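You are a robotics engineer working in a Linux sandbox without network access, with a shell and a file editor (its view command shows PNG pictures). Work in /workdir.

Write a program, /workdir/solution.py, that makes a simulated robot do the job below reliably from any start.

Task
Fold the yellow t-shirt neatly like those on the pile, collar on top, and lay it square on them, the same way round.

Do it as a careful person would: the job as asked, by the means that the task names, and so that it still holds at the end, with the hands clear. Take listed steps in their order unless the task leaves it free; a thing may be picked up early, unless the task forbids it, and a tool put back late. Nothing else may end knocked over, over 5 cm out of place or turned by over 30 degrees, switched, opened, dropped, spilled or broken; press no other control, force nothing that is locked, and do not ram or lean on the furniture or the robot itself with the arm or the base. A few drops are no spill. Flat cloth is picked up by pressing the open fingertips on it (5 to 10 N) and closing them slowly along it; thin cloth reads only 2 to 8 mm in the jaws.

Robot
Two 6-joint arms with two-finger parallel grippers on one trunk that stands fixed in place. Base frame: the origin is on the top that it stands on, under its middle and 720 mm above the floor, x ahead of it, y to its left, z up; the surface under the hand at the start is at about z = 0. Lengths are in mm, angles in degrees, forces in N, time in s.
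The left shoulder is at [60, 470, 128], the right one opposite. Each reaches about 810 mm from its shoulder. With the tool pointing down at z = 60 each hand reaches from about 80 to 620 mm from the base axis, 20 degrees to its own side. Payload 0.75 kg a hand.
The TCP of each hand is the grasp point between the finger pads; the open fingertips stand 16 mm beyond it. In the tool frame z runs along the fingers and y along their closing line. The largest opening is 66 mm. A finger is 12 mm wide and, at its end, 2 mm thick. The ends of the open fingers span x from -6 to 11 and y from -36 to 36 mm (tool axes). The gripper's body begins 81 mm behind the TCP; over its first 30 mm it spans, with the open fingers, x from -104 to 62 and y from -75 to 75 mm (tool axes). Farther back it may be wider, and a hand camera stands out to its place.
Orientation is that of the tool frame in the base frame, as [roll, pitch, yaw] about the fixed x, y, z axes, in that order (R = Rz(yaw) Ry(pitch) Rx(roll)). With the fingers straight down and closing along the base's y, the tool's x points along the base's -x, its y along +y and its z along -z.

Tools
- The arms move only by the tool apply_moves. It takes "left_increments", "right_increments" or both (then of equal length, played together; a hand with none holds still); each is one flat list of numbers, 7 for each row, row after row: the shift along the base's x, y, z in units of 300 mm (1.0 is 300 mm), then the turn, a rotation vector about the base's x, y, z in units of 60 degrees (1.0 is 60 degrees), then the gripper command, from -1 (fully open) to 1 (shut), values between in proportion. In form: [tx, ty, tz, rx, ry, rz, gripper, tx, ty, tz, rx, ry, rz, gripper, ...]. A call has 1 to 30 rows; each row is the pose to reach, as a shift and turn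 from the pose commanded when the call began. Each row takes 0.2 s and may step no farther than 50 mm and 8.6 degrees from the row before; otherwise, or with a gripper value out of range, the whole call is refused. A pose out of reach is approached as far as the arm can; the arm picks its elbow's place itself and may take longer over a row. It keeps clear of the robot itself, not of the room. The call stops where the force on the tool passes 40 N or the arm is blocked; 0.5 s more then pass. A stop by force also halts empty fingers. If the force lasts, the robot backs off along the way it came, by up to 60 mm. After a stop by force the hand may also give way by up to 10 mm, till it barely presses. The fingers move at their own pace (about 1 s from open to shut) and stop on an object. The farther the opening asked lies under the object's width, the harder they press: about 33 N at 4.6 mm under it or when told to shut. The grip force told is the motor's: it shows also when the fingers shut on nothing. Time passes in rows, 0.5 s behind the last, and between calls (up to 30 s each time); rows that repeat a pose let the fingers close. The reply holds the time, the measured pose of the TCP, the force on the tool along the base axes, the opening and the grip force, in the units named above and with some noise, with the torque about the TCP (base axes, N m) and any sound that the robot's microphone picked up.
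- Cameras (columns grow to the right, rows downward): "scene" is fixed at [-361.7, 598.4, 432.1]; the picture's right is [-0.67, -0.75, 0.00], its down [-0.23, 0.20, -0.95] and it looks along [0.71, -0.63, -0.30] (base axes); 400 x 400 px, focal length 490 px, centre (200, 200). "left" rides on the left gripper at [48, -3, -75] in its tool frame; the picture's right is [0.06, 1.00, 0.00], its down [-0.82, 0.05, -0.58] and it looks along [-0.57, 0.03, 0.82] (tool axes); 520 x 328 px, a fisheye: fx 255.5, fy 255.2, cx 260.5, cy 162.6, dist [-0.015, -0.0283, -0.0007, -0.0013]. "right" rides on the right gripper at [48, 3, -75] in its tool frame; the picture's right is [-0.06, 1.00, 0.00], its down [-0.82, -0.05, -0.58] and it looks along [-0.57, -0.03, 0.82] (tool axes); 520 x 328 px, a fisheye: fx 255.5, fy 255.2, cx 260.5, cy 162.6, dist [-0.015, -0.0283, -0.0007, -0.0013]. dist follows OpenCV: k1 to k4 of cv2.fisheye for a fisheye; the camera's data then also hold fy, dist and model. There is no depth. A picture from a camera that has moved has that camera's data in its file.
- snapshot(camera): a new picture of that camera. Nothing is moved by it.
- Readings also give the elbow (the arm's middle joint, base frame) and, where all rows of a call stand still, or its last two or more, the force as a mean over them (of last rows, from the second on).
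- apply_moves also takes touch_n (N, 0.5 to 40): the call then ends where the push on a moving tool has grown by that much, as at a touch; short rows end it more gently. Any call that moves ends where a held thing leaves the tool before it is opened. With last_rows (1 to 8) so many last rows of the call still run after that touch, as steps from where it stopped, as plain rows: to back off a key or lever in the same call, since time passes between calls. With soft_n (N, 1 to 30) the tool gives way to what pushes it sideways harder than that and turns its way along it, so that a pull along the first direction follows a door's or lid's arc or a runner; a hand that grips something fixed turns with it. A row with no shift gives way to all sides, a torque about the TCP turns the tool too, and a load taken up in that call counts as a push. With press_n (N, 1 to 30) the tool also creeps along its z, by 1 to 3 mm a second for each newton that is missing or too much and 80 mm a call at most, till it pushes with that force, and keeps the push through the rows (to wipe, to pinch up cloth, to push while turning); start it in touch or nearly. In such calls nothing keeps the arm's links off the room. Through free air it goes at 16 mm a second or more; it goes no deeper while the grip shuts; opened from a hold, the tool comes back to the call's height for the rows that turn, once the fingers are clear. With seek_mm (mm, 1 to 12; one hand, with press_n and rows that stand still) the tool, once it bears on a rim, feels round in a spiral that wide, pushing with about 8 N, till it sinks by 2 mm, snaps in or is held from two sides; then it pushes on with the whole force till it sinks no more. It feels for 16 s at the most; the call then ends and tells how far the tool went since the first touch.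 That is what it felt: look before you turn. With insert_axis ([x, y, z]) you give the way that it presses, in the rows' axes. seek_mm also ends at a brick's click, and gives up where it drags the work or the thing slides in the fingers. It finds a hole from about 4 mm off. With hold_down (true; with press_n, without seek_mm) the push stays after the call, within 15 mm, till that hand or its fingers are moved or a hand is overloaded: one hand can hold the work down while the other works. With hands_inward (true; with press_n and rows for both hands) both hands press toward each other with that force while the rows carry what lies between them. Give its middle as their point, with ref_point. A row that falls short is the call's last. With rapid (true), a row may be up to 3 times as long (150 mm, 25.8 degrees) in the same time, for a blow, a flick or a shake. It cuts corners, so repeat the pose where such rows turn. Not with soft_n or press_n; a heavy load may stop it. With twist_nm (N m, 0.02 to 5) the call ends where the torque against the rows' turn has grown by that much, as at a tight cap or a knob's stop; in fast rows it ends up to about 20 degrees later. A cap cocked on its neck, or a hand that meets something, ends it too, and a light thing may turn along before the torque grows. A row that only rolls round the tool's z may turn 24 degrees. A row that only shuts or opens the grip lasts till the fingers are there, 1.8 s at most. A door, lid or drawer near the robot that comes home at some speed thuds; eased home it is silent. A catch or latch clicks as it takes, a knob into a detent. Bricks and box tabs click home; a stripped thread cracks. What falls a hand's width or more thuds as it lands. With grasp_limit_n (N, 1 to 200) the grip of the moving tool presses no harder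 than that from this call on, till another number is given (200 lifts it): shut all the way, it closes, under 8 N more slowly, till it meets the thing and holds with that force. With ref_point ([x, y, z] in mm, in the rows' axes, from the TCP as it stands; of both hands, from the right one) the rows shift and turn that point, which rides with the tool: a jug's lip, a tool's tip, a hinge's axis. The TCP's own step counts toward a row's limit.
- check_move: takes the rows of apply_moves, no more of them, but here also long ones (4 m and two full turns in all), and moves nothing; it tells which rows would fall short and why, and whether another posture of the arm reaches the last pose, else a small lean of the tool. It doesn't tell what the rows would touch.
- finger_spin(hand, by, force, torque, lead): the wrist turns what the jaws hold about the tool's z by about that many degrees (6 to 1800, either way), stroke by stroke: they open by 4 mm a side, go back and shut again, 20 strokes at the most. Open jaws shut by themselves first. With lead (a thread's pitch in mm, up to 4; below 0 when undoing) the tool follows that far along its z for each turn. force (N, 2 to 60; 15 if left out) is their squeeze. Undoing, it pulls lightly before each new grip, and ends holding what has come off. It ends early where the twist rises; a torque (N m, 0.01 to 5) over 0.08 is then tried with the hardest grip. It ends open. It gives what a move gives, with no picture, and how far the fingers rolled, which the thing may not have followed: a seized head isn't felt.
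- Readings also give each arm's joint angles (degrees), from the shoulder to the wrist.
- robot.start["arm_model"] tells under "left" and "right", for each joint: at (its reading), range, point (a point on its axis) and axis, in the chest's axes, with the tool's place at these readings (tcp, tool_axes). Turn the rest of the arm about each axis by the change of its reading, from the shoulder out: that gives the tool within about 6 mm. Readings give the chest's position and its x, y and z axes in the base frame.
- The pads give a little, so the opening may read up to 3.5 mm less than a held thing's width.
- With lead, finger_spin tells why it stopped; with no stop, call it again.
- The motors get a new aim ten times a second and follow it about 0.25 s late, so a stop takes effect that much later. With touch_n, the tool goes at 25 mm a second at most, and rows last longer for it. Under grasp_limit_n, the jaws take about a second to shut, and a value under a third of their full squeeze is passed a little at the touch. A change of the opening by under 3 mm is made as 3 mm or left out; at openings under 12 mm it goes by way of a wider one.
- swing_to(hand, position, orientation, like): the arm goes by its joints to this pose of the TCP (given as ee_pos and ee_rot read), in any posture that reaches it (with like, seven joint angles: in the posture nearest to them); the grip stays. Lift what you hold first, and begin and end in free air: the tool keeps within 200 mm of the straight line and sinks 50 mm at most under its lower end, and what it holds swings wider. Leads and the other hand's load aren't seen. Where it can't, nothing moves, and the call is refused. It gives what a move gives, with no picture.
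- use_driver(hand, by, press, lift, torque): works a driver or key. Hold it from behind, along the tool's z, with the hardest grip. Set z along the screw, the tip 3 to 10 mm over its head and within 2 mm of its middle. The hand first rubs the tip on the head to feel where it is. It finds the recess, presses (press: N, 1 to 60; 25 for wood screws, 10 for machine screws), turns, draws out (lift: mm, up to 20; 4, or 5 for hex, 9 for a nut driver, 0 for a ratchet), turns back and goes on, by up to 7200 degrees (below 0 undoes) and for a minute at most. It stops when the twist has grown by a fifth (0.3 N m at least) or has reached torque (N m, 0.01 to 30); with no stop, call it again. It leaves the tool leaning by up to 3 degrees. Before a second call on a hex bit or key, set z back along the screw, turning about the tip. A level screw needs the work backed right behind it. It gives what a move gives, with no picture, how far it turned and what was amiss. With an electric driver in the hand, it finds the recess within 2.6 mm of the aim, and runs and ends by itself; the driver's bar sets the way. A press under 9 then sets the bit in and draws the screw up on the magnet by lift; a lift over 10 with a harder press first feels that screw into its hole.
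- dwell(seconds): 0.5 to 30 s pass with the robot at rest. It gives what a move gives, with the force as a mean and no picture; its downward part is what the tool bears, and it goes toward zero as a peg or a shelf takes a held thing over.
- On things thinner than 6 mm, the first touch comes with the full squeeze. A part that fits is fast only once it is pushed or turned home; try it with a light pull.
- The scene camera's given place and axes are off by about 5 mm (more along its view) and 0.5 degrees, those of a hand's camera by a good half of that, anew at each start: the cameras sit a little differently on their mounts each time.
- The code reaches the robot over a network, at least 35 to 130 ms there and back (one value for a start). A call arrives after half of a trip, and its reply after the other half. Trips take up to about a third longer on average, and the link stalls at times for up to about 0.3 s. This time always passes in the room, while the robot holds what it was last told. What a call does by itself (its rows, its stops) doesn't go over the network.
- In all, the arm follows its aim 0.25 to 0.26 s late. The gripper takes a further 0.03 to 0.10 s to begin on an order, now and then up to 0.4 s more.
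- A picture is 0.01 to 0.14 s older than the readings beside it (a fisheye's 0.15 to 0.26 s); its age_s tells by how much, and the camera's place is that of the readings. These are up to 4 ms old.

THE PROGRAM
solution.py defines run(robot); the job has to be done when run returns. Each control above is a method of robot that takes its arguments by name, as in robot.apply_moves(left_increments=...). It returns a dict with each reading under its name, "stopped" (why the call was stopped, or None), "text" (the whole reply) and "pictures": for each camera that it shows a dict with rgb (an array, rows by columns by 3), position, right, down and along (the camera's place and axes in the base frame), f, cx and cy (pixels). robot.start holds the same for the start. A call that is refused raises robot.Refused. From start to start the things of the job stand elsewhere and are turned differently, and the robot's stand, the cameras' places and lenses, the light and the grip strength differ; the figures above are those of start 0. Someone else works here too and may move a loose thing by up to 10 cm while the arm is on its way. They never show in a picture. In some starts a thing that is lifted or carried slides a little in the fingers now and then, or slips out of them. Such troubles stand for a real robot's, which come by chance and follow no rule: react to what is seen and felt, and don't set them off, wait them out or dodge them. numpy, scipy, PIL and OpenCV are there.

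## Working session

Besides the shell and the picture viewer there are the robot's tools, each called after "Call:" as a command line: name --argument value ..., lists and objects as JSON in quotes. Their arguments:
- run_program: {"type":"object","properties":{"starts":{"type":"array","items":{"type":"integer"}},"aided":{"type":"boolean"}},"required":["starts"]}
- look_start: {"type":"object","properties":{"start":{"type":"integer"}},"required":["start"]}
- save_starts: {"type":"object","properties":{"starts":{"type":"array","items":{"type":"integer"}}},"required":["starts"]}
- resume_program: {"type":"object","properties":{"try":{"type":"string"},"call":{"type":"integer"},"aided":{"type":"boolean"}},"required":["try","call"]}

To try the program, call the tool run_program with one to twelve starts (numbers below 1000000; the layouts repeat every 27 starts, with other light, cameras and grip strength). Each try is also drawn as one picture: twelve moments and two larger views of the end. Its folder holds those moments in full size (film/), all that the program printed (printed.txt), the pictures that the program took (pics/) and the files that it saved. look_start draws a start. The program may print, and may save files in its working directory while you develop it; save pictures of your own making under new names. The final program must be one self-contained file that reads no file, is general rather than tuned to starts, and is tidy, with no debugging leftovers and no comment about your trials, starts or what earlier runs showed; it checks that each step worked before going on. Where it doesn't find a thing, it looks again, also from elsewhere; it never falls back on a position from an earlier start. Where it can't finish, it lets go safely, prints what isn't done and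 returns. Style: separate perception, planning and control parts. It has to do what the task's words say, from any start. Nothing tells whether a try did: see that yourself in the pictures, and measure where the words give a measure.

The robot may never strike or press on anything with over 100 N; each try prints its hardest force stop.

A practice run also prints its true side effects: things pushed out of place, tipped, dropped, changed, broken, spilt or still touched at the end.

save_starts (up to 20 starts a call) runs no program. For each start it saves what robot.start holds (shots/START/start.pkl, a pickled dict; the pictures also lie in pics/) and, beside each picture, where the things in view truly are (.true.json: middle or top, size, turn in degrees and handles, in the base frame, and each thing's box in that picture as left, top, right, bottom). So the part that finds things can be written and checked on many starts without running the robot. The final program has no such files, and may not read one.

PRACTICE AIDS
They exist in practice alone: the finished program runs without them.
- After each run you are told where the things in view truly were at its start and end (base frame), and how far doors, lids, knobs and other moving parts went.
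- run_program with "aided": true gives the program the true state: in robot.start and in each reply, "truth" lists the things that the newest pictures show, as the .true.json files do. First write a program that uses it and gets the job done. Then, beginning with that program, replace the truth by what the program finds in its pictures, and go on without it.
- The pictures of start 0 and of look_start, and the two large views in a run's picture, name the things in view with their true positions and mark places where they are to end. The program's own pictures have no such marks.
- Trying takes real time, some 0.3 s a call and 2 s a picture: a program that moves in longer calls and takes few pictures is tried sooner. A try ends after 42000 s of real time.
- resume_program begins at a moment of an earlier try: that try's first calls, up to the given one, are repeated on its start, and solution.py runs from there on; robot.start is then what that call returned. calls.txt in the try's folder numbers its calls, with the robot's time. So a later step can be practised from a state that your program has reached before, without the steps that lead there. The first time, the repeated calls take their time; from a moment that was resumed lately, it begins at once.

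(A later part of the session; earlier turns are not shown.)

```bash
cd /workdir; cat src/d_planning.py
```

```text
# ---------------------------------------------------------------------------
# Planning: free space and the hands' paths
# ---------------------------------------------------------------------------

# Balls that cover a hand: place from the fingertips in tool axes, and radius.
HAND_BALLS = np.array([
    [0, -36, -4, 8], [0, 36, -4, 8], [0, -42, -55, 18], [0, 42, -55, 18],
    [0, -52, -112, 26], [0, 0, -112, 28], [0, 52, -112, 26], [45, 0, -100, 22],
    [-76, 0, -130, 32], [-35, 0, -140, 32], [0, 0, -165, 36], [0, 0, -215, 36]], float)
BALL_RADII = np.r_[HAND_BALLS[:, 3], [30.0] * 4]
FINGER_BALLS = 4
BALL_TRAVEL = np.outer(np.sign(HAND_BALLS[:, 1]) * (np.arange(len(HAND_BALLS)) < FINGER_BALLS), [0.0, 0.5, 0.0])
POST_FOOT_RADIUS, POST_RADIUS, POST_SLOPE = 55.0, 22.0, 0.3
# The post's foot and the arms' bases as upright blocks: x, y, half side, radius of the corners and height.
BLOCKS = [(0.0, 0.0, 0.0, POST_FOOT_RADIUS, 45.0), (0.0, 0.0, 0.0, 42.0, 100.0),
          *((*SHOULDER[hand][:2], *block) for hand in HANDS for block in [(115.0, 0.0, 99.0), (0.0, 58.0, 160.0)])]
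ELBOW_RADIUS, HAND_GAP = 55.0, 30.0
HOVER = 45.0

# A waypoint: the turn counts from the pinch, the pace is in mm a row, and a rest ends a leg.
# `flipped` tells how far the pinched cloth is turned over; `lean` tips the tool.
# The fingers let go with the last waypoint's `opening`.
Way = namedtuple("Way", "point height turn pace rest flipped lean opening",
                 defaults=(0.0, 40.0, False, 0.0, (0.0, 0.0), PINCH_OPENING))
Stance = namedtuple("Stance", "cost closing yaw tilt")
Path = namedtuple("Path", "tips tools")
Carry = namedtuple("Carry", "grips paths paces rests opening")


def balls(links, opening=FULL_OPENING):
    places = HAND_BALLS[:, :3] + np.multiply.outer(opening - FULL_OPENING, BALL_TRAVEL)
    hand = links.tip[..., None, :] + places @ np.swapaxes(links.tool, -1, -2)
    share = np.array([0.15, 0.3, 0.45, 0.6])[:, None]
    forearm = links.wrist[..., None, :] * (1 - share) + links.elbow[..., None, :] * share
    return np.concatenate([hand, forearm], -2)


def gap_between(first, second, opening=FULL_OPENING):
    """The free distance between two arms' hands and forearms."""
    distances = length(balls(first, opening)[..., :, None, :] - balls(second, opening)[..., None, :, :])
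    return (distances - BALL_RADII[:, None] - BALL_RADII).min((-1, -2))


def robot_distance(points):
    """How far points are from the robot's post and from the bases of its arms."""
    xy, z = points[..., :2], points[..., 2]
    free = length(xy + np.maximum(z - 80.0, 0.0)[..., None] * [POST_SLOPE, 0.0]) - POST_RADIUS
    for x, y, half, radius, height in BLOCKS:
        beside = np.maximum(length(np.maximum(np.abs(xy - [x, y]) - half, 0.0)) - radius, 0.0)
        free = np.minimum(free, np.hypot(beside, np.maximum(z - height, 0.0)))
    return free


def swept(grip):
    return grip.point + grip.sweep * unit(grip.closing)


def cant(grip):
    """How far the hand tips so that its inner finger stands as much higher as the cloth is thick."""
    return np.degrees(grip.thickness / grip.opening)


def pinching_tool(grip, stance):
    lean = np.asarray(stance.tilt)[..., None] * unit(stance.yaw) + cant(grip) * unit(stance.closing)
    return tool_axes(stance.yaw, lean)


def view_pose(hand, tip, lean, spin):
    toward = outward(hand, tip)
    return np.array(tip, float), tool_axes(toward + SIDE[hand] * spin, lean * unit(toward))


class Room:
    """What the hands keep clear of: the table, the walls, the robot's post and the pile."""

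    def __init__(self):
        self.walls = unit(np.array([-90.0, 90.0])), np.full(2, LEAST_SIDE_ROOM)
        self.pile, self.pile_top = None, 0.0

    def wall_distance(self, xy):
        normals, distances = self.walls
        return (distances - xy @ normals.T).min(-1)

    def surface(self, xy, margin=0.0):
        if self.pile is None:
            return np.zeros(np.shape(xy)[:-1])
        return self.pile_top * (self.pile.distance(xy) < margin)

    def clearance(self, links, opening=FULL_OPENING):
        """The least free distance round an arm; only the fingers may touch down."""
        centres = balls(links, opening)
        xy, z = centres[..., :2], centres[..., 2]
        free = np.minimum(self.wall_distance(xy), robot_distance(centres)) - BALL_RADII - 10.0
        above = z - self.surface(xy, BALL_RADII) - BALL_RADII
        elbow = self.wall_distance(links.elbow[..., :2]) - ELBOW_RADIUS
        return np.min([free.min(-1), above[..., FINGER_BALLS:].min(-1), elbow], 0)


class Planner:
    """Chooses how the hands stand to pinch the cloth and how they lean as they carry it."""

    LEANS = np.arange(-45.0, 101.0, 5.0)
    UPRIGHT = 0.0

    def __init__(self, arms, room):
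        self.arms, self.room = arms, room

    def links(self, hand, tips, tools):
        return self.arms[hand].links(self.arms[hand].joints(tips, tools))

    def feasible(self, hand, tips, tools, opening=FULL_OPENING):
        joints = self.arms[hand].joints(tips, tools)
        return (joint_margin(joints) > 0) & (self.room.clearance(self.arms[hand].links(joints), opening) > 0)

    def stances(self, hand, grip, floor):
        """The stances in which the hand can pinch, best first."""
        skew, flip, tilt = (grid.ravel() for grid in np.meshgrid(
            np.arange(-90.0, 90.0, 10.0), [0.0, 180.0], np.arange(-42.0, 43.0, 7.0)))
        yaw = grip.closing - 90.0 + skew + flip
        tools = pinching_tool(grip, Stance(0.0, grip.closing + skew, yaw, tilt))
        usable = np.all([self.feasible(hand, at_height(grip.point, floor + z), tools) for z in (0.0, HOVER)], 0)
        cost = (np.abs(skew) + np.maximum(np.abs(skew) - 45.0, 0.0) + 0.5 * np.abs(tilt)
                + 7.0 * (1.0 - unit(yaw - grip.inward)[:, 0]))
        order = np.flatnonzero(usable)[np.argsort(cost[usable])]
        return [Stance(cost[i], grip.closing + skew[i], yaw[i], tilt[i]) for i in order]

    def path(self, hand, grip, stance, samples, openings, other_arm=None):
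        """The path through the samples that leans the tool as little as the arm and the other arm allow, or None."""
        tips = samples[:, :3].copy()
        tips[0, :2] = grip.point + grip.sweep * unit(stance.closing)
        yaws = stance.yaw + samples[:, 3] + samples[:, 4] * wrap(2 * (grip.over - stance.closing))
        travelled = np.r_[0.0, np.cumsum(length(np.diff(tips, axis=0)))]
        kept = (np.clip(1.0 - travelled / 300.0, 0.0, 1.0)[:, None] * stance.tilt * unit(yaws)
                + cant(grip) * unit(stance.closing + samples[:, 3]) + samples[:, 5:])
        radial = unit(outward(hand, tips))
        tools = tool_axes(yaws[:, None], kept[:, None] + self.LEANS[:, None] * radial[:, None])
        cost = np.where(self.feasible(hand, tips[:, None], tools, openings[:, None]), np.abs(self.LEANS), np.inf)
        if other_arm:
            gap = gap_between(self.links(hand, tips[:, None], tools), Links(*(part[:, None] for part in other_arm)),
                              openings[:, None])
            cost += np.maximum(HAND_GAP + 6.0 - gap, 0.0) ** 2
        change = np.abs(self.LEANS[:, None] - self.LEANS)
        change = np.where(change <= 10.0, change ** 2, np.inf)
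        total, choices = np.where(self.LEANS == 0.0, 0.0, np.inf), []
        for row in cost[1:]:
            choices.append((total + change).argmin(1))
            total = (total + change).min(1) + row
        if not np.isfinite(total.min()):
            return None
        steps = [total.argmin()]
        for choice in reversed(choices):
            steps.append(choice[steps[-1]])
        leans = self.LEANS[steps[::-1]]
        leans = np.where(leans < 0.0, leans, ndimage.maximum_filter1d(leans, 3))
        leans = ndimage.uniform_filter1d(leans, 3)
        leans[0] = 0.0
        path = Path(tips, tool_axes(yaws, kept + leans[:, None] * radial))
        joints = self.arms[hand].joints(*path)
        return path if np.abs(np.diff(joints, axis=0)).max() < 30.0 and joint_margin(joints).min() > -3.0 else None

    def carry(self, grips, ways):
        """Plan pinching as `grips` tell and going along `ways`; the last leg is that of the opened hands."""
        floors = {hand: float(self.room.surface(grip.point, 30.0)) + grip.thickness / 2 for hand, grip in grips.items()}
        marks = {hand: np.array([[*swept(grip), floors[hand], 0.0, 0.0, 0.0, 0.0]]
                                + [[*way.point, way.height, way.turn, way.flipped, *way.lean] for way in ways[hand]])
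                 for hand, grip in grips.items()}
        stretches = np.max([length(np.diff(mark, axis=0) * [1, 1, 1, 3, 200, 3, 3]) for mark in marks.values()], 0)
        counts = np.ceil(stretches / 20.0 + 1e-6).astype(int)
        stops = np.r_[0, np.cumsum(counts)]
        samples = {hand: np.stack([np.interp(np.arange(stops[-1] + 1), stops, column) for column in mark.T], -1)
                   for hand, mark in marks.items()}
        lead = next(iter(ways.values()))
        paces = np.repeat([way.pace for way in lead], counts)
        rests = [0] + [stop for stop, way in zip(stops[1:], lead) if way.rest]
        openings = np.where(np.arange(stops[-1] + 1) < rests[-2], 12.0, lead[-1].opening)

        @functools.lru_cache(None)
        def alone(hand, stance):
            return self.path(hand, grips[hand], stance, samples[hand], openings)

        def pinch_poses(hand, stance):
            tips, tools = alone(hand, stance)
            return Path(np.array([at_height(grips[hand].point, floors[hand]), tips[0]]), tools[[0, 0]])

        def together(choice):
            paths = {hand: alone(hand, stance) for hand, stance in choice.items()}
            for other, hand in itertools.permutations(grips, 2):
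                if not self.apart(paths, openings):
                    paths[hand] = self.path(hand, grips[hand], choice[hand], samples[hand], openings,
                                            self.links(other, *paths[other])) or paths[hand]
            return paths if self.apart(paths, openings) else None

        stances = [[(hand, stance) for stance in self.stances(hand, grips[hand], floors[hand])[:60]] for hand in grips]
        choices = sorted(itertools.product(*stances), key=lambda choice: sum(stance.cost for _, stance in choice))
        possible = (dict(choice) for choice in choices if all(alone(*entry) for entry in choice)
                    and self.apart({entry[0]: pinch_poses(*entry) for entry in choice}, np.array([FULL_OPENING, 12.0])))
        best, least = None, np.inf
        for choice in itertools.islice(possible, 40):
            cost = sum(stance.cost for stance in choice.values())
            if cost >= least:
                break
            paths = together(choice)
            if paths:
                leans = np.degrees(np.arccos([min(-path.tools[rests[-2], 2, 2], 1.0) for path in paths.values()]))
                cost += np.sum(self.UPRIGHT * leans + np.maximum(leans - 45.0, 0.0))
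                if cost < least:
                    best, least = Carry(grips, paths, paces, rests, lead[-1].opening), cost
        if best is None:
            raise Unreachable("the hands cannot reach that far")
        return best

    def apart(self, paths, opening=FULL_OPENING):
        return len(paths) < 2 or gap_between(*(self.links(hand, *paths[hand]) for hand in HANDS), opening).min() > HAND_GAP

    def parked(self, hand):
        return self.arms[hand].joints(*view_pose(hand, (340, 380 * SIDE[hand], 280), 15, 90))

    def leg(self, starts, ends):
        """How crowded a straight joint move of both arms is, and its paths, with the hands' spins timed best."""
        share = np.linspace(0.0, 1.0, 31)[:, None]
        timings = [np.hstack([share] * 5 + [spin])
                   for spin in (share, np.minimum(2 * share, 1.0), np.maximum(2 * share - 1, 0.0))]
        options = [[starts[hand] + timing * (ends[hand] - starts[hand]) for timing in timings] for hand in HANDS]

        def crowding(pair):
            links = [self.arms[hand].links(joints) for hand, joints in zip(HANDS, pair)]
            spare = [gap_between(*links) - HAND_GAP, *(self.room.clearance(arm) for arm in links)]
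            return (np.minimum(spare, 0.0) ** 2).sum()

        best = min(itertools.product(*options), key=crowding)
        return crowding(best), best

    def route(self, starts, ends):
        """Joint paths of both arms through free air: at once, one after the other, or with one parked between."""
        detours = [[]] + [[{**starts, hand: ends[hand]}] for hand in HANDS] \
            + [[{**pose, hand: self.parked(hand)} for pose in (starts, ends)] for hand in HANDS]
        routes = []
        for stops in detours:
            legs = [self.leg(*pair) for pair in zip([starts] + stops, stops + [ends])]
            routes.append((sum(crowding for crowding, _ in legs), [paths for _, paths in legs]))
            if routes[-1][0] < 50.0:
                break
        return dict(zip(HANDS, np.concatenate(min(routes, key=lambda route: route[0])[1], 1)))


# ---------------------------------------------------------------------------
# Planning: what to do with the cloth
# ---------------------------------------------------------------------------

REACH = 725.0
PINCH_DEPTH = 14.0
SLEEVE_GAP = 446.0
SLEEVE_HANG, HEM_HANG = 315.0, 410.0
SAG = 100.0
LET_GO, RETREAT = 5.0, 60.0
FOLD_ROUND = 10.0
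AHEAD = 12.0
LEAST_OPENING = 30.0


def choose_placement(room, width):
    """Where the flat shirt is to lie so that the hands reach all its folds with most to spare."""
    x, y, toward = (grid.ravel() for grid in np.meshgrid(
        np.arange(240.0, 480.0, 8.0), np.arange(-20.0, 240.0, 8.0), np.arange(85.0, 128.0, 2.5)))
    centres = np.stack([x, y], -1)
    axes = unit(np.stack([toward - 90.0, toward], -1))

    def place(*points):
        return centres[:, None] + np.array(points) @ axes

    def reach(hand, *points):
        return REACH - length(place(*points) - SHOULDER[hand][:2])

    near = np.array([-1, 1])
    hem, sleeve = HEM + PINCH_DEPTH * unit(HEM_INWARD), SLEEVE + PINCH_DEPTH * unit(SLEEVE_INWARD)
    hung = hem + [0.0, HEM_HANG + 20.0]
    outline = place(*SHIRT.points[::3])
    margins = [reach("right", hem, hem * near), reach("left", sleeve),
               reach("left", [width / 2 - 12.0, hem[1]]) + 15.0, reach("right", [12.0 - width / 2, 185.0]),
               room.wall_distance(place(hem, sleeve)) - 45.0,
               room.pile.distance(outline) - 5.0, room.pile.distance(place(hem * near)) - 45.0,
               length(outline) - POST_FOOT_RADIUS - 20.0, length(place(sleeve * near)) - 125.0,
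               reach("right", hung * near) - 10.0]
    best = np.hstack(margins).min(1).argmax()
    return Shape(centres[best], toward[best])


def letting_go(last, floor, comb=(0.0, 0.0)):
    """Come to rest over the end of a way, open, move on by `comb` to flatten the pinched cloth, and rise."""
    last = last._replace(height=floor + LET_GO, pace=22.0, rest=False)
    combed = last._replace(point=last.point + comb)
    return [last._replace(rest=True), combed, combed._replace(height=floor + RETREAT, pace=40.0, rest=True)]


def dragging(room, grip, escape, extra_turn):
    """Pull a corner out toward `escape`, let the shirt hang from it and trail it over the table."""
    start = np.array([260.0, -10.0])
    toward = next((angle for angle in np.arange(50.0, 90.0, 2.0)
                   if room.wall_distance(start + 470.0 * unit(angle)) > 110.0), 90.0)
    turn = wrap(toward + 180.0 - grip.inward) + extra_turn
    clear = grip.point + 80.0 * unit(escape)
    floor = float(room.surface(grip.point))
    return [Way(grip.point + 20.0 * unit(escape), floor + 35.0), Way(clear, floor + 100.0),
            Way(0.8 * clear + 0.2 * start, 300.0, 0.4 * turn, 45.0), Way(start, 520.0, turn, 45.0, True),
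            Way(start + 60.0 * unit(toward), 450.0, turn, 35.0), Way(start + 430.0 * unit(toward), 60.0, turn, 45.0),
            *letting_go(Way(start + 470.0 * unit(toward), 0.0, turn), 0.0)]


def far_pair(outline, held):
    """A corner that a hand has just let go, and a far one that hung from it.

    Hung from one hand, the other sleeve trails on the outer side; hung from two, it is the sharpest corner below.
    """
    def promise(pair):
        anchor, corner = pair
        return length(corner.point - anchor.point) + (0.6 * corner.point[0] if len(held) == 1 else -4.0 * corner.angle)

    corners = outline.corners()
    anchors = [min(corners, key=lambda corner: length(corner.point - point)) for point in held]
    pairs = [(anchor, corner) for anchor in anchors for corner in corners
             if length(corner.point - anchor.point) > (380.0 if len(held) == 1 else 300.0) and length(corner.point - held).min() > 150.0]
    return max(pairs, key=promise, default=None)


def span(points):
    """The middle, heading and length of the line from the right hand's point to the left's."""
    across = points["left"] - points["right"]
    return points["right"] + across / 2, 90.0 + wrap(heading(across) - 90.0), length(across)


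def hanging(room, grips, tops, height, closings=None, flipped=0.0, lean=np.zeros(2)):
    """Lift the cloth with both hands until it hangs free, and bring them over `tops`.

    The hands end up closing along `closings` if they are given; the left one ends up tipped by `lean`.
    """
    first, last = span({hand: swept(grip) for hand, grip in grips.items()}), span(tops)
    ways = {}
    for hand, grip in grips.items():
        turn = last[1] - first[1]
        if closings:
            turn += wrap(2 * (closings[hand] - grip.closing - turn)) / 2
        ways[hand] = [Way(swept(grip), float(room.surface(grip.point)) + 40.0, pace=30.0, flipped=0.2 * flipped)]
        for share, lift, pace in [(0.1, 0.55, 45.0), (0.3, 0.95, 45.0), (0.57, 1.0, 45.0), (0.85, 1.0, 45.0),
                                  (1.0, 1.0, 30.0)]:
            middle, across, gap = (a + share * (b - a) for a, b in zip(first, last))
            ways[hand].append(Way(middle + SIDE[hand] * gap / 2 * unit(across), lift * height, share * turn,
                                  pace, share == 1.0, 0.5 * flipped, share * lean * (hand == "left")))
    return ways


def laying(room, grips, ends, toward, hang, drag, closings=None, flipped=0.0):
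    """Let the shirt hang from both hands, and draw it out on the table along `toward` to end at `ends`."""
    forth = unit(toward)
    ways = hanging(room, grips, {hand: end - (hang + drag - 20.0) * forth for hand, end in ends.items()},
                   hang + 25.0, closings, flipped)
    for hand, way in ways.items():
        low = Way(ends[hand] - (drag + 25.0) * forth, 40.0, way[-1].turn, flipped=flipped)
        way += [way[-1]._replace(point=way[-1].point + 40.0 * forth, height=hang - 25.0, rest=False),
                low, *letting_go(low._replace(point=ends[hand]), 0.0)]
    return ways


def lowering(first, last, forth, hang, floor):
    """Lay cloth that hangs at one waypoint down along `forth` up to another, without pulling it over its bed."""
    return [Way(last.point - (1.0 - ahead) * hang * forth, floor + rise * hang, last.turn, 30.0, False,
                first.flipped + ahead * (last.flipped - first.flipped),
                first.lean + ahead * np.subtract(last.lean, first.lean))
            for ahead, rise in [(0.0, 1.0), (0.3, 0.78), (0.6, 0.52), (0.85, 0.28)]]


def stacking(room, grips, packet, dodge, comb):
    """Let the folded shirt hang from its collar's end, and lay it on the pile from its folded edge on.

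    The left hand tips by `dodge` to get round the robot's post. Close to the robot the fingers open less.
    """
    forth = unit(room.pile.heading)
    spots = {hand: packet.local(swept(grip)) for hand, grip in grips.items()}
    hang = np.mean([spot[1] for spot in spots.values()]) + packet.length / 2

    def spare(point):
        return robot_distance(at_height(point, room.pile_top)) - 22.0

    aside = np.clip(LEAST_OPENING / 2 - spare(room.pile.place(spots["right"])), 0.0, 12.0)
    ends = {hand: room.pile.place(spot + [-aside, AHEAD]) for hand, spot in spots.items()}
    opening = np.clip(2.0 * min(map(spare, ends.values())), LEAST_OPENING, PINCH_OPENING)
    ways = hanging(room, grips, {hand: end - (hang - 10.0) * forth for hand, end in ends.items()},
                   room.pile_top + hang + 25.0, lean=-dodge * forth)
    for hand, way in ways.items():
        last = Way(ends[hand], 0.0, way[-1].turn, lean=0.3 * way[-1].lean, opening=opening)
        stroke = np.clip(spare(last.point) - opening / 2, 0.0, comb) * -unit(grips[hand].closing + last.turn)
        way += [*lowering(way[-1], last, forth, hang - 10.0, room.pile_top + 5.0),
                *letting_go(last, room.pile_top + 12.0, stroke)]
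    return ways


def halving(grip, strip, size, comb, height, widen):
    """Lift the strip by a shoulder, which draws its hem within easy reach, and lay the shoulder on the hem.

    The upper half comes out `size` long.
    """
    forth, start = -unit(strip.heading), swept(grip)
    upper = size - (strip.length / 2 - strip.local(start)[1])
    top = Way(start - 10.0 * forth, height, pace=35.0, rest=True, flipped=0.5)
    aside = widen * np.sign(strip.local(start)[0]) * unit(strip.heading - 90.0)
    last = Way(start + aside + (2 * upper + FOLD_ROUND - (height - SAG)) * forth, 0.0, flipped=1.0)
    return [Way(top.point, 40.0, pace=30.0, flipped=0.2), top,
            *lowering(top, last, forth, upper, 10.0), *letting_go(last, 12.0, comb * forth)]


def folding(grip, frame, fold):
    """A low arc that rolls the cloth over until its folded edge lies on the fold line."""
    beyond, normal = beyond_fold(frame.local(grip.point), *fold)
    start, end = swept(grip), grip.point + (2 * beyond - 4.0) * (frame.place(-normal) - frame.centre)
    top = min(37.0 + 0.28 * length(end - start), 90.0)
    arc = [(0.06, 0.55, 0.2), (0.25, 0.9, 0.45), (0.5, 1.0, 0.7), (0.75, 0.85, 0.9), (0.93, 0.6, 1.0)]
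    return [*(Way(start + share * (end - start), rise * top, pace=32.0, flipped=flipped)
              for share, rise, flipped in arc), *letting_go(Way(end, 0.0, flipped=1.0), 7.0)]
```

```bash
cd /workdir; cat src/e_control.py
```

```text
# ---------------------------------------------------------------------------
# Control
# ---------------------------------------------------------------------------

# Camera stations of both hands: fingertips, outward lean, spin.
LOOK = [(((420, 200, 370), 25, 160), ((420, -150, 350), 28, 160)),
        (((220, 190, 300), 15, 150), ((170, -200, 310), 15, 150)),
        (((440, 100, 360), 35, 125), ((440, -120, 370), 35, 125))]
LOOK_AGAIN = [(((330, 120, 360), 25, 160), ((330, -150, 350), 25, 160)),
              (((400, 200, 280), 0, 90), ((400, -170, 280), 0, 90)),
              (((80, 150, 220), 25, 160), ((80, -150, 230), 25, 160)),
              (((-60, 250, 220), 0, 125), ((-60, -250, 230), 0, 125))]
SURVEY = [(((420, 130, 180), 35, 90), ((420, -150, 180), 35, 90)),
          (((400, 200, 200), 0, 0), ((400, -170, 200), 0, 0)),
          (((410, 190, 250), 10, -80), ((410, -170, 250), 10, -80))]

ROW_SHIFT, ROW_TURN, CALL_ROWS = 46.0, 8.0, 30
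HOLDING_WIDTH = 0.6


def tcp(links):
    return links.tip - TCP_TO_TIP * links.tool[..., 2]


def subdivided(rows, parts):
    steps = np.arange((len(rows) - 1) * parts + 1) / parts
    return np.stack([np.interp(steps, np.arange(len(rows)), column) for column in rows.T], -1)


def press_depth(hand, point):
    """How far to aim under the cloth for a push of some 8 N: the arm is softer the farther it reaches."""
    return np.clip(length(point[:2] - SHOULDER[hand][:2]) / 100.0, 2.5, 7.0)


class Hands:
    """Moves both arms along joint paths, pinches and releases, and takes pictures."""

    DIP = 0.0

    def __init__(self, robot, room):
        self.robot, self.room, self.reading = robot, room, robot.start
        self.arms = {hand: Arm(hand) for hand in HANDS}
        self.planner = Planner(self.arms, room)
        self.aims = {hand: self.joints(hand) for hand in HANDS}
        self.openings = dict.fromkeys(HANDS, FULL_OPENING)
        self.adrift = set(HANDS)
        self.fingers = {}

    def joints(self, hand):
        mirror = -SIDE[hand]
        return np.delete(self.reading[hand + "_joint angles"], 2) * [mirror, 1, 1, mirror, 1, mirror]

    def tip(self, hand):
        return self.arms[hand].links(self.joints(hand)).tip

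    def holding(self, hand):
        return self.reading[hand + "_grip_width"] > HOLDING_WIDTH

    def play(self, rows):
        """Send rows of joint angles, in as many calls as they need."""
        while len(next(iter(rows.values()))):
            increments = {}
            for hand, joints in rows.items():
                origin, links = forward(hand, self.aims[hand]), forward(hand, joints[:CALL_ROWS])
                grip = np.full(len(links.tip), 1.0 - 2.0 * self.openings[hand] / FULL_OPENING)
                increments[hand] = np.c_[(tcp(links) - tcp(origin)) / 300.0,
                                         rotation_between(origin.tool, links.tool) / 60.0, grip]
            turned = np.max([length(values[:, 3:6]) for values in increments.values()], 0) * 60.0
            count = np.argmax(np.r_[turned, 180.0] > 170.0)
            self.reading = self.robot.apply_moves(**{hand + "_increments": values[:count].ravel().tolist()
                                                     for hand, values in increments.items()})
            if self.reading["stopped"] or "out of reach" in self.reading["text"]:
                self.aims.update({hand: self.joints(hand) for hand in rows})
                self.adrift.update(rows)
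                raise Setback(self.reading["stopped"] or "a hand fell short of its path")
            self.aims.update({hand: joints[count - 1] for hand, joints in rows.items()})
            rows = {hand: joints[count:] for hand, joints in rows.items()}

    def follow(self, paths, paces=ROW_SHIFT, wait_before=0, wait_after=0):
        """Go from the present aims along joint paths of equal length."""
        paths = {hand: subdivided(np.vstack([self.aims[hand], joints]), 4) for hand, joints in paths.items()}
        paces, needs = np.repeat(paces, 4) if np.ndim(paces) else paces, []
        for hand, joints in paths.items():
            links = forward(hand, joints)
            needs += [length(np.diff(tcp(links), axis=0)) / np.minimum(paces, ROW_SHIFT),
                      length(rotation_between(links.tool[:-1], links.tool[1:])) / ROW_TURN]
        clock = np.r_[0.0, np.cumsum(np.max(needs, 0) + 1e-6)]
        ticks = np.linspace(0.0, clock[-1], int(np.ceil(clock[-1])) + 1)[1:]
        ticks = np.r_[[0.0] * wait_before, ticks, [clock[-1]] * wait_after]
        self.play({hand: np.stack([np.interp(ticks, clock, column) for column in joints.T], -1)
                   for hand, joints in paths.items()})

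    def travel(self, goals, descents=None):
        """Go through free air with open hands and come to rest; a hand without a goal is parked."""
        goals = {hand: goals[hand] if hand in goals else self.planner.parked(hand) for hand in HANDS}
        ends = {**goals, **(descents or {})}
        self.openings = dict.fromkeys(HANDS, FULL_OPENING)
        self.follow({hand: np.vstack([joints, np.linspace(goals[hand], ends[hand], 5)])
                     for hand, joints in self.planner.route(self.aims, goals).items()}, wait_after=3)

    def bend_elbows(self):
        """Get a stretched arm to bend the usual way: with the wrist at its limit it cannot bend the other."""
        for hand in HANDS:
            joints = self.aims[hand].copy()
            if joints[2] < 20.0:
                joints[2], joints[4] = max(joints[2], 11.2), 126.0
                self.follow({hand: np.linspace(joints, joints + [0, -15, 30, 0, 0, 0], 10)}, 20.0)

    def anchor(self):
        """Tell the robot the aims outright, where its own may have come to differ from them."""
        for hand in sorted(self.adrift):
            links = forward(hand, self.aims[hand])
            angles = Rotation.from_matrix(links.tool).as_euler("xyz", degrees=True)
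            self.reading = self.robot.swing_to(hand=hand, position=tcp(links).tolist(), orientation=angles.tolist(),
                                               like=list(self.reading[hand + "_joint angles"]))
        self.adrift.clear()

    def view(self, hand):
        return View(self.arms[hand], self.robot.snapshot(camera=hand)["pictures"][hand], self.joints(hand))

    def views(self, stations):
        views = []
        for station in stations:
            self.travel({hand: self.arms[hand].joints(*view_pose(hand, *pose)) for hand, pose in zip(HANDS, station)})
            views += [self.view(hand) for hand in HANDS]
        for view in views:
            self.fingers[view.arm.hand] = self.fingers.get(view.arm.hand, True) & ~view.open
        self.anchor()
        return views

    def pinch(self, plan, outline):
        """Look closely, press the open fingertips on the cloth and shut them. Returns the corrections."""
        grips = plan.grips
        poses = {hand: (at_height(grips[hand].point, path.tips[0, 2]), path.tools[0])
                 for hand, path in plan.paths.items()}
        hovers = {hand: self.arms[hand].joints(tip + HOVER * UP, tool) for hand, (tip, tool) in poses.items()}
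        self.travel({hand: joints - [0, 8, 0, 0, 0, 0] for hand, joints in hovers.items()}, hovers)
        shifts, lags, goals, depths = {}, {}, {}, {}
        for hand, (tip, _) in poses.items():
            shifts[hand] = at_height(outline.shift_in(self.view(hand), self.fingers[hand], grips[hand]), 0.0)
            lags[hand], depths[hand] = self.tip(hand) - (tip + HOVER * UP), press_depth(hand, tip)
            goals[hand] = tip + shifts[hand] - lags[hand] - depths[hand] * UP
        self.openings.update({hand: grip.opening for hand, grip in grips.items()})
        heights, paces = np.array([25.0, 12.0, 0.0]), np.array([25.0, 13.0, 12.0])
        for _ in range(5):
            self.follow({hand: self.arms[hand].joints(goals[hand] + heights[:, None] * UP, tool)
                         for hand, (_, tool) in poses.items()}, paces)
            held_up = {hand: (self.tip(hand) - goals[hand] - lags[hand])[2] for hand in poses}
            if all(held_up[hand] > 0.55 * depths[hand] for hand in poses):
                break
            for hand in poses:
                goals[hand] = goals[hand] - (depths[hand] - held_up[hand]) * UP
            heights, paces = np.zeros(1), 12.0
        self.openings.update(dict.fromkeys(poses, 0.0))
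        shares = np.array([[0.35], [0.7], [1.0]])[-3 if any(grip.sweep for grip in grips.values()) else -1:]
        self.play({hand: self.arms[hand].joints(goals[hand] + shares * (plan.paths[hand].tips[0] - tip) - self.DIP * UP, tool)
                   for hand, (tip, tool) in poses.items()})
        if len(shares) > 1:
            self.play({hand: self.aims[hand][None] for hand in poses})
        if not all(self.holding(hand) for hand in poses):
            raise Setback("the fingers caught no cloth")
        return shifts

    def carry(self, plan, outline):
        """Pinch the cloth, take it along the planned paths, and let go before their last leg."""
        shifts = self.pinch(plan, outline)
        paths = {hand: leading(hand, self.arms[hand].joints(path.tips + shifts[hand], path.tools))
                 for hand, path in plan.paths.items()}
        for first, last in zip(plan.rests, plan.rests[1:]):
            releasing = last == plan.rests[-1]
            if releasing:
                self.openings.update(dict.fromkeys(paths, plan.opening))
            self.follow({hand: joints[first + 1:last + 1] for hand, joints in paths.items()},
                        plan.paces[first:last], wait_before=int(releasing))
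            if not releasing and not all(self.holding(hand) for hand in paths):
                raise Setback("the cloth slipped out of the fingers")

    def upright(self, hand, height):
        """Joint angles that put the hand at a height over its spot, as upright as it can stand there."""
        links = self.arms[hand].links(self.aims[hand])
        tip = at_height(links.tip[:2], height + self.room.surface(links.tip[:2], 40.0))
        toward = outward(hand, tip)
        tools = tool_axes(toward - self.aims[hand][5], np.arange(0.0, 101.0, 5.0)[:, None] * unit(toward))
        usable = self.planner.feasible(hand, tip, tools)
        return self.arms[hand].joints(tip, tools[usable.argmax()]) if usable.any() else self.aims[hand]

    def let_go(self):
        """Put down whatever the hands hold and lift them clear."""
        shut = [hand for hand in HANDS if self.openings[hand] == 0.0]
        high = [hand for hand in shut if self.holding(hand) and self.tip(hand)[2] > 90.0]
        if high:
            self.follow({hand: np.linspace(self.aims[hand], self.upright(hand, 70.0), 20) for hand in high})
        self.openings.update(dict.fromkeys(shut, PINCH_OPENING))
        self.follow({hand: self.aims[hand] - np.linspace(0.0, 8.0 * (self.tip(hand)[2] < 150.0), 5)[:, None]
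                     * [0, 1, 0, 0, 0, 0] for hand in HANDS}, wait_before=1)
```

```bash
cd /workdir; cat src/f_job.py; cat src/z_a.py
```

```text
# ---------------------------------------------------------------------------
# The job
# ---------------------------------------------------------------------------

STEP_LIMIT = 60
HEM_FITS, SHIRT_FITS = 7.0, 11.0
FRONT_SEAM = 0.045


class Job:
    """Looks at the shirt, checks the last step, and has the hands do the next."""

    HALF = (15.0, 50.0, 45.0, 205.0, 5.0, 0.0)
    STACK = (68.0, 80.0, 52.0, 15.0, 30.0, 8.0)
    TAPER, NARROW = -1.5, -4.0

    def __init__(self, robot):
        self.room = Room()
        self.hands = Hands(robot, self.room)
        self.stage = self.survey
        self.reference = self.placement = self.shape = self.box = None
        self.held, self.misses = [], []
        self.lays = self.tries = 0

    def enter(self, stage):
        self.stage, self.tries = stage, 0

    def require(self, condition, trouble):
        """Begin anew with spreading the shirt unless the condition holds."""
        if not condition:
            self.enter(self.spread)
            raise Setback(trouble)

    # Looking

    def survey(self):
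        self.hands.bend_elbows()
        views = self.hands.views(LOOK + LOOK_AGAIN + SURVEY)
        calibrate(self.hands.arms, views)
        self.reference = table_texture(views)
        self.room.walls = find_walls(views)
        self.room.pile, self.room.pile_top = find_pile(views)
        self.placement = choose_placement(self.room, self.room.pile.width)
        self.enter(self.spread)

    def views(self, stations):
        views = self.hands.views(stations)
        for view in views:
            register(view, self.reference)
        return views

    def look(self, height):
        views = self.views(LOOK)
        try:
            outline = Outline(views, height)
            if outline.poorly_seen < 0.02:
                return outline
        except Setback:
            pass
        return Outline(views + self.views(LOOK_AGAIN), height)

    # Moving the cloth

    def attempt(self, outline, options):
        """Carry out the first of the options, pairs of grips and ways, that the hands can reach."""
        for grips, ways in options:
            spots = np.array([grip.point for grip in grips.values()])
            if sum(length(spots[:, None] - miss).min(1).max() < 25.0 for miss in self.misses) >= 2:
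                continue
            try:
                plan = self.hands.planner.carry(grips, ways)
            except Unreachable:
                continue
            self.misses.append(spots)
            self.hands.carry(plan, outline)
            self.misses.clear()
            return [way[-1].point for way in ways.values()]
        raise Unreachable("the hands cannot reach the shirt as it lies")

    def drag(self, outline, corners):
        """Hang the shirt from one corner and trail it out on the table."""
        self.lays = 0
        self.held = self.attempt(outline, (
            ({"left": grip}, {"left": dragging(self.room, grip, grip.inward + 180.0 + swerve, more)})
            for grip in map(outline.grip, corners)
            for swerve in (0.0, -45.0, 45.0, -90.0, 90.0) for more in (0.0, 360.0, -360.0)))

    def lay_by_ends(self, outline, corners):
        """Hold the shirt by two corners, and lay it out away from the robot."""
        grips = dict(zip(HANDS, sorted(map(outline.grip, corners), key=lambda grip: -grip.point[1])))
        gap = min(length(grips["left"].point - grips["right"].point) + 10.0, SLEEVE_GAP)
        pile_side = max(self.room.pile.place([side * self.room.pile.width / 2, self.room.pile.length / 2])[1]
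                        for side in (1, -1))
        middle = np.array([min(self.room.wall_distance(np.array([300.0, 0.0])) + 225.0, 590.0),
                           np.clip(pile_side + 185.0, 70.0, 130.0)])
        ends = {hand: middle + [0.0, SIDE[hand] * gap / 2] for hand in HANDS}
        closings = {hand: -15.0 * SIDE[hand] for hand in HANDS}
        self.lays += 1
        self.held = self.attempt(outline, ((grips, laying(self.room, grips, ends, 0.0, SLEEVE_HANG, drag, closings))
                                           for drag in (90.0, 40.0, 0.0)))

    def lay_by_hem(self, outline, shape):
        """Hold the shirt by its hem corners, and lay it in its place the other side up."""
        axis, frame = shape.frame.heading, self.placement.frame
        grips = [outline.edge_grip(shape.corner(HEM, HEM_INWARD, side), axis + side * 45.0, axis)
                 for side in (1, -1)]
        grips = dict(zip(HANDS, sorted(grips, key=lambda grip: -grip.point[1])))
        gap = length(swept(grips["left"]) - swept(grips["right"])) + 2.0
        ends = {hand: frame.place([SIDE[hand] * gap / 2, HEM[1] + 25.0]) for hand in HANDS}
        self.attempt(outline, ((grips, laying(self.room, grips, ends, frame.heading + 180.0, HEM_HANG - 10.0, drag,
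                                              flipped=1.0)) for drag in (70.0, 45.0, 20.0, -10.0)))

    def fold_side(self, outline, fold, sleeve, hem):
        """Roll a side over the fold line: the left hand takes the sleeve, the right one the hem."""
        frame, side = self.shape.frame, round(unit(fold[0])[0])
        along, over = frame.local(outline.points)[:, 1], frame.heading + 90.0 * side
        sleeves = [outline.edge_grip(outline.outermost(over + 180.0, along > 60.0), over, over)]
        hems = [outline.edge_grip(outline.outermost(over + 135.0 * side, along < 0.0),
                                  frame.heading + side * 45.0, over)]
        hems += [outline.edge_grip(outline.outermost(over + 180.0, np.abs(along - HEM[1] - up) < 6.0), over, over)
                 for up in (35.0, 55.0, 75.0)]
        options = [{hand: grip for hand, grip in zip(HANDS, pair) if grip}
                   for pair in itertools.product(sleeves if sleeve else [None], hems if hem else [None])]
        self.attempt(outline, ((grips, {hand: folding(grip, frame, fold) for hand, grip in grips.items()})
                               for grips in options))

    def fold_half(self, outline, strip):
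        """Take the strip by its shoulders and lay them on its hem."""
        slant, opening, comb, height, more, widen = self.HALF
        grips = {hand: outline.end_grip(strip, SIDE[hand], slant, opening, 3.0) for hand in HANDS}
        self.attempt(outline, [(grips, {hand: halving(grip, strip, self.room.pile.length + more, comb, height, widen)
                                        for hand, grip in grips.items()})])
        self.box = strip._replace(heading=strip.heading - 180.0)

    def lay_on_pile(self, outline, packet):
        """Take the folded shirt by the corners of its collar's end, and lay it on the pile."""
        depth, slant, opening, sweep, comb, thickness = self.STACK
        grips = {hand: outline.side_grip(packet, -SIDE[hand], depth, slant, opening, sweep, thickness) for hand in HANDS}
        self.attempt(outline, ((grips, stacking(self.room, grips, packet, dodge, share * comb))
                               for dodge in (0.0, 20.0, 40.0) for share in (1.0, 0.0)))

    # The stages

    def spread(self):
        """Take the next step toward a shirt that lies flat and face down in its place."""
        outline = self.look(3.0)
        held, self.held = self.held, []
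        self.shape = self.placement.fitted(outline)
        frame = self.shape.frame
        if self.shape.misfit(outline) < SHIRT_FITS and abs(wrap(frame.heading - self.placement.frame.heading)) < 12.0:
            if neckline_strength(outline.views, "yellow", frame.place([0.0, COLLAR[1]]), frame.heading, 3.0) > FRONT_SEAM:
                return self.drag(outline, [outline.outermost(frame.heading + 75.0)])
            self.enter(self.fold_sides)
            return self.fold_sides(outline)
        misfit, shape = find_hem(outline)
        pair = far_pair(outline, held) if self.lays < 3 else None
        try:
            if misfit < HEM_FITS:
                return self.lay_by_hem(outline, shape)
            if pair:
                return self.lay_by_ends(outline, pair)
        except Unreachable:
            pass

        def awkwardness(corner):
            return (corner.angle + 0.8 * abs(wrap(outward("left", outline.centre) - corner.inward))
                    + 200.0 * any(length(corner.point - point) < 100.0 for point in held))

        self.drag(outline, sorted(outline.corners(), key=awkwardness))

    def fold_sides(self, outline=None):
        """Fold in the far side and then the near one, until nothing stands out."""
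        outline = outline or self.look(6.0)
        self.shape = self.shape.fitted(outline)
        points = self.shape.frame.local(outline.points)
        width = self.room.pile.width - self.NARROW
        offsets = [width / 2, width / 2]
        if self.shape.folds:
            offsets[1] = np.clip(width - self.shape.folds[0][1], width / 2 - 18.0, width / 2 + 18.0)
        for index, fold in enumerate(zip((-self.TAPER, 180.0 + self.TAPER), offsets)):
            beyond = beyond_fold(points, *fold)[0][:, 0]
            sleeve, hem = beyond[points[:, 1] > 0.0].max() > 25.0, beyond[points[:, 1] < -100.0].max() > 25.0
            if sleeve or hem:
                self.tries += 1
                self.require(self.tries <= 4, "the sides do not stay folded")
                self.fold_side(outline, fold, sleeve, hem)
                if index == len(self.shape.folds):
                    self.shape = self.shape.folded_along(fold)
                return
        self.enter(self.halve)
        self.halve(outline)

    def halve(self, outline=None):
        outline = outline or self.look(8.0)
        strip = outline.long_box(self.shape.frame.heading)
        self.require(strip.length > 380.0, "the folded sides have come undone")
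        self.fold_half(outline, strip)
        self.enter(self.stack)

    def stack(self):
        outline = self.look(14.0)
        packet = Box.around(outline.points, self.box.heading)
        self.require(packet.length < 260.0, "the shirt is not folded in half")
        self.room.pile = Box.around(pile_border(outline.views, self.room.pile_top), self.room.pile.heading)
        self.lay_on_pile(outline, packet)
        self.enter(self.inspect)

    def inspect(self):
        self.look(self.room.pile_top + 14.0)
        self.stage = None

    def recover(self):
        for _ in range(3):
            try:
                return self.hands.let_go()
            except (Setback, self.hands.robot.Refused) as trouble:
                print("Setback:", trouble)


def run(robot):
    job = Job(robot)
    for _ in range(STEP_LIMIT):
        try:
            job.stage()
        except (Setback, robot.Refused) as trouble:
            print("Setback:", trouble)
            job.recover()
        if job.stage is None:
            print("The yellow t-shirt lies folded on the pile.")
            return
    print("Not done: the yellow t-shirt does not lie neatly folded on the pile.")

import sys,os; sys.path.insert(0,'/workdir/dev')
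import rec,time,traceback
print=rec.log
PB=[np.roll([1,1,0,1,1,1,0,0,0,1,0],i) for i in range(11)]+[np.zeros(11,int)]
VARIANTS={s:dict(thick=(8.,11.)[r[0]],dip=(0.,3.)[r[1]],comb=(15.,35.)[r[2]],depth=(62.,74.)[r[3]],upright=(0.,.8)[r[4]],widen=(0.,6.)[r[5]],taper=(-1.,-2.2)[r[6]]) for s,r in zip([0,3,5,6,7,9,12,14,17,19,22,24],PB)}
class Dev(Job):
    def setup(self,layout):
        v=self.v=VARIANTS[layout]; print('VARIANT',*v.values()); self.TAPER=v['taper']; self.HALF=(15.,50.,45.,205.,5.,v['widen']); self.STACK=(v['depth'],80.,52.,15.,v['comb'],v['thick'])
    def look(self,height):
        o=Job.look(self,height)
        rec.dump(dict(kind='look',n=self.hands.robot.n,height=height,nviews=len(o.views),play=[v.play for v in o.views],errors={h:a.errors for h,a in self.hands.arms.items()},points=o.points,truth=self.hands.robot.Y,pile=tuple(self.room.pile),top=self.room.pile_top,walls=self.room.walls,shape=self.shape and (tuple(self.shape.frame),self.shape.folds)))
        return o
    def require(self,c,t):
        if not c:
            print('REQUIRE',t)
            if self.stage==self.fold_sides: self.enter(self.halve); raise Setback(t)
    def fold_side(self,outline,fold,*a):
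        print(' fold',np.round(fold,1),[int(x) for x in a],'shape',self.shape.frame.centre,round(self.shape.frame.heading,1),np.ravel(self.shape.folds),round(self.shape.misfit(outline),1)); Job.fold_side(self,outline,fold,*a)
    def fold_half(self,o,b):
        print(' strip',np.r_[b.centre,b[1:]]); Planner.UPRIGHT=self.v['upright']; Job.fold_half(self,o,b); Planner.UPRIGHT=0.
    def lay_on_pile(self,o,b):
        print(' packet',np.r_[b.centre,b[1:]]); Hands.DIP=self.v['dip']; Job.lay_on_pile(self,o,b); Hands.DIP=0.
    def inspect(self):
        R=self.hands.robot; R.snapshot(camera='scene'); global LOOK; LOOK=LOOK+LOOK_AGAIN; self.stage=None; o=self.look(self.room.pile_top+14.); p=self.room.pile
        b=Box.around(o.points,p.heading); seam=neckline_strength(o.views,'yellow',b.place([0,b.length/2]),b.heading,self.room.pile_top+20.)
        print('on the pile:',p.local(b.centre),np.round([wrap(b.heading-p.heading),b.width,b.length,100*seam],1),); self.hands.travel({})
def traced(name):
    f=getattr(Dev,name)
    def g(self,*a,**k):
        print('STEP',name,'call',self.hands.robot.n,'real',round(time.time()-self.hands.robot.t0)); self.hands.robot.tag=name; return f(self,*a,**k)
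    setattr(Dev,name,g)
for name in('drag','lay_by_hem','lay_by_ends','fold_side','fold_half','lay_on_pile'): traced(name)
_carry=Hands.carry
def carry(self,plan,outline):
    z=next(iter(plan.paths.values())).tips[:,2]; r=list(plan.rests)
    plan=plan._replace(rests=r)
    rec.dump(dict(kind='plan',n=self.robot.n,tag=self.robot.tag,paths={h:tuple(p) for h,p in plan.paths.items()},rests=plan.rests,grips={h:tuple(c) for h,c in plan.grips.items()})); return _carry(self,plan,outline)
Hands.carry=carry
_shift=Outline.shift_in
def shift_in(self,*a):
    s=_shift(self,*a); print('  shift',s); return s
Outline.shift_in=shift_in
def resume(job,R):
    import glob
    for run in sorted(glob.glob('/workdir/runs/0[2-9]*_start*'),reverse=True):
        if not os.path.exists(run+'/log.txt') or open(run+'/log.txt').readline().startswith('resumed'): continue
        if not any(abs(float(l.split()[1])-R.start['time_s'])<.06 for l in open(run+'/calls.txt')): continue
        L=rec.load(run); at=[i for i,e in enumerate(L) if e['kind']=='call' and e['reply'].get('time_s')==R.start['time_s'] and np.allclose(e['reply'].get('left_joint angles',0),R.start['left_joint angles'],atol=.3)]
        if at: break
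    else: raise RuntimeError('no source run')
    print('resumed',run,L[at[0]]['n']); H=job.hands; V=[]
    for e in L:
        if e['kind']=='call' and len(V)<20:
            if e['name']!='snapshot': H.reading=e['reply']
            else: c=e['args']['camera']; V.append(View(H.arms[c],e['reply']['pictures'][c],H.joints(c))); H.fingers[c]=H.fingers.get(c,True)&~V[-1].open
    H.reading=R.start; calibrate(H.arms,V); job.reference=table_texture(V); job.room.walls=find_walls(V); job.room.pile,job.room.pile_top=find_pile(V); job.placement=choose_placement(job.room,job.room.pile.width)
    k=[e for e in L[:at[0]+2] if e['kind']=='look'][-1]; tag=[e for e in L[at[0]:] if e['kind']=='plan'][0]['tag']
    job.shape=Shape(*k['shape'][0][:2],k['shape'][1]); job.box=job.shape.frame._replace(heading=job.shape.frame.heading-180.)
    job.enter({'fold_half':job.halve,'lay_on_pile':job.stack,'fold_side':job.fold_sides if job.shape.folds else job.spread}.get(tag,job.spread))
def script(job,R):
    job.setup(rec.layout(R))
    if R.start['time_s']>0: resume(job,R)
    else: job.survey()
    print('pile',np.r_[job.room.pile.centre,job.room.pile[1:]],job.room.pile_top,'placement',job.placement.frame[:2]); bad=0
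    while job.stage and bad<6:
        if time.time()-R.t0>(3000 if job.stage==job.spread else 5600 if job.stage!=job.inspect else 1e9): job.look(3.); return
        try: job.stage()
        except (Setback,R.Refused) as e: print('SETBACK',e); bad+=1; job.recover()
def run(robot):
    R=rec.Rec(robot)
    try: script(Dev(R),R)
    except Exception: print(traceback.format_exc())
```

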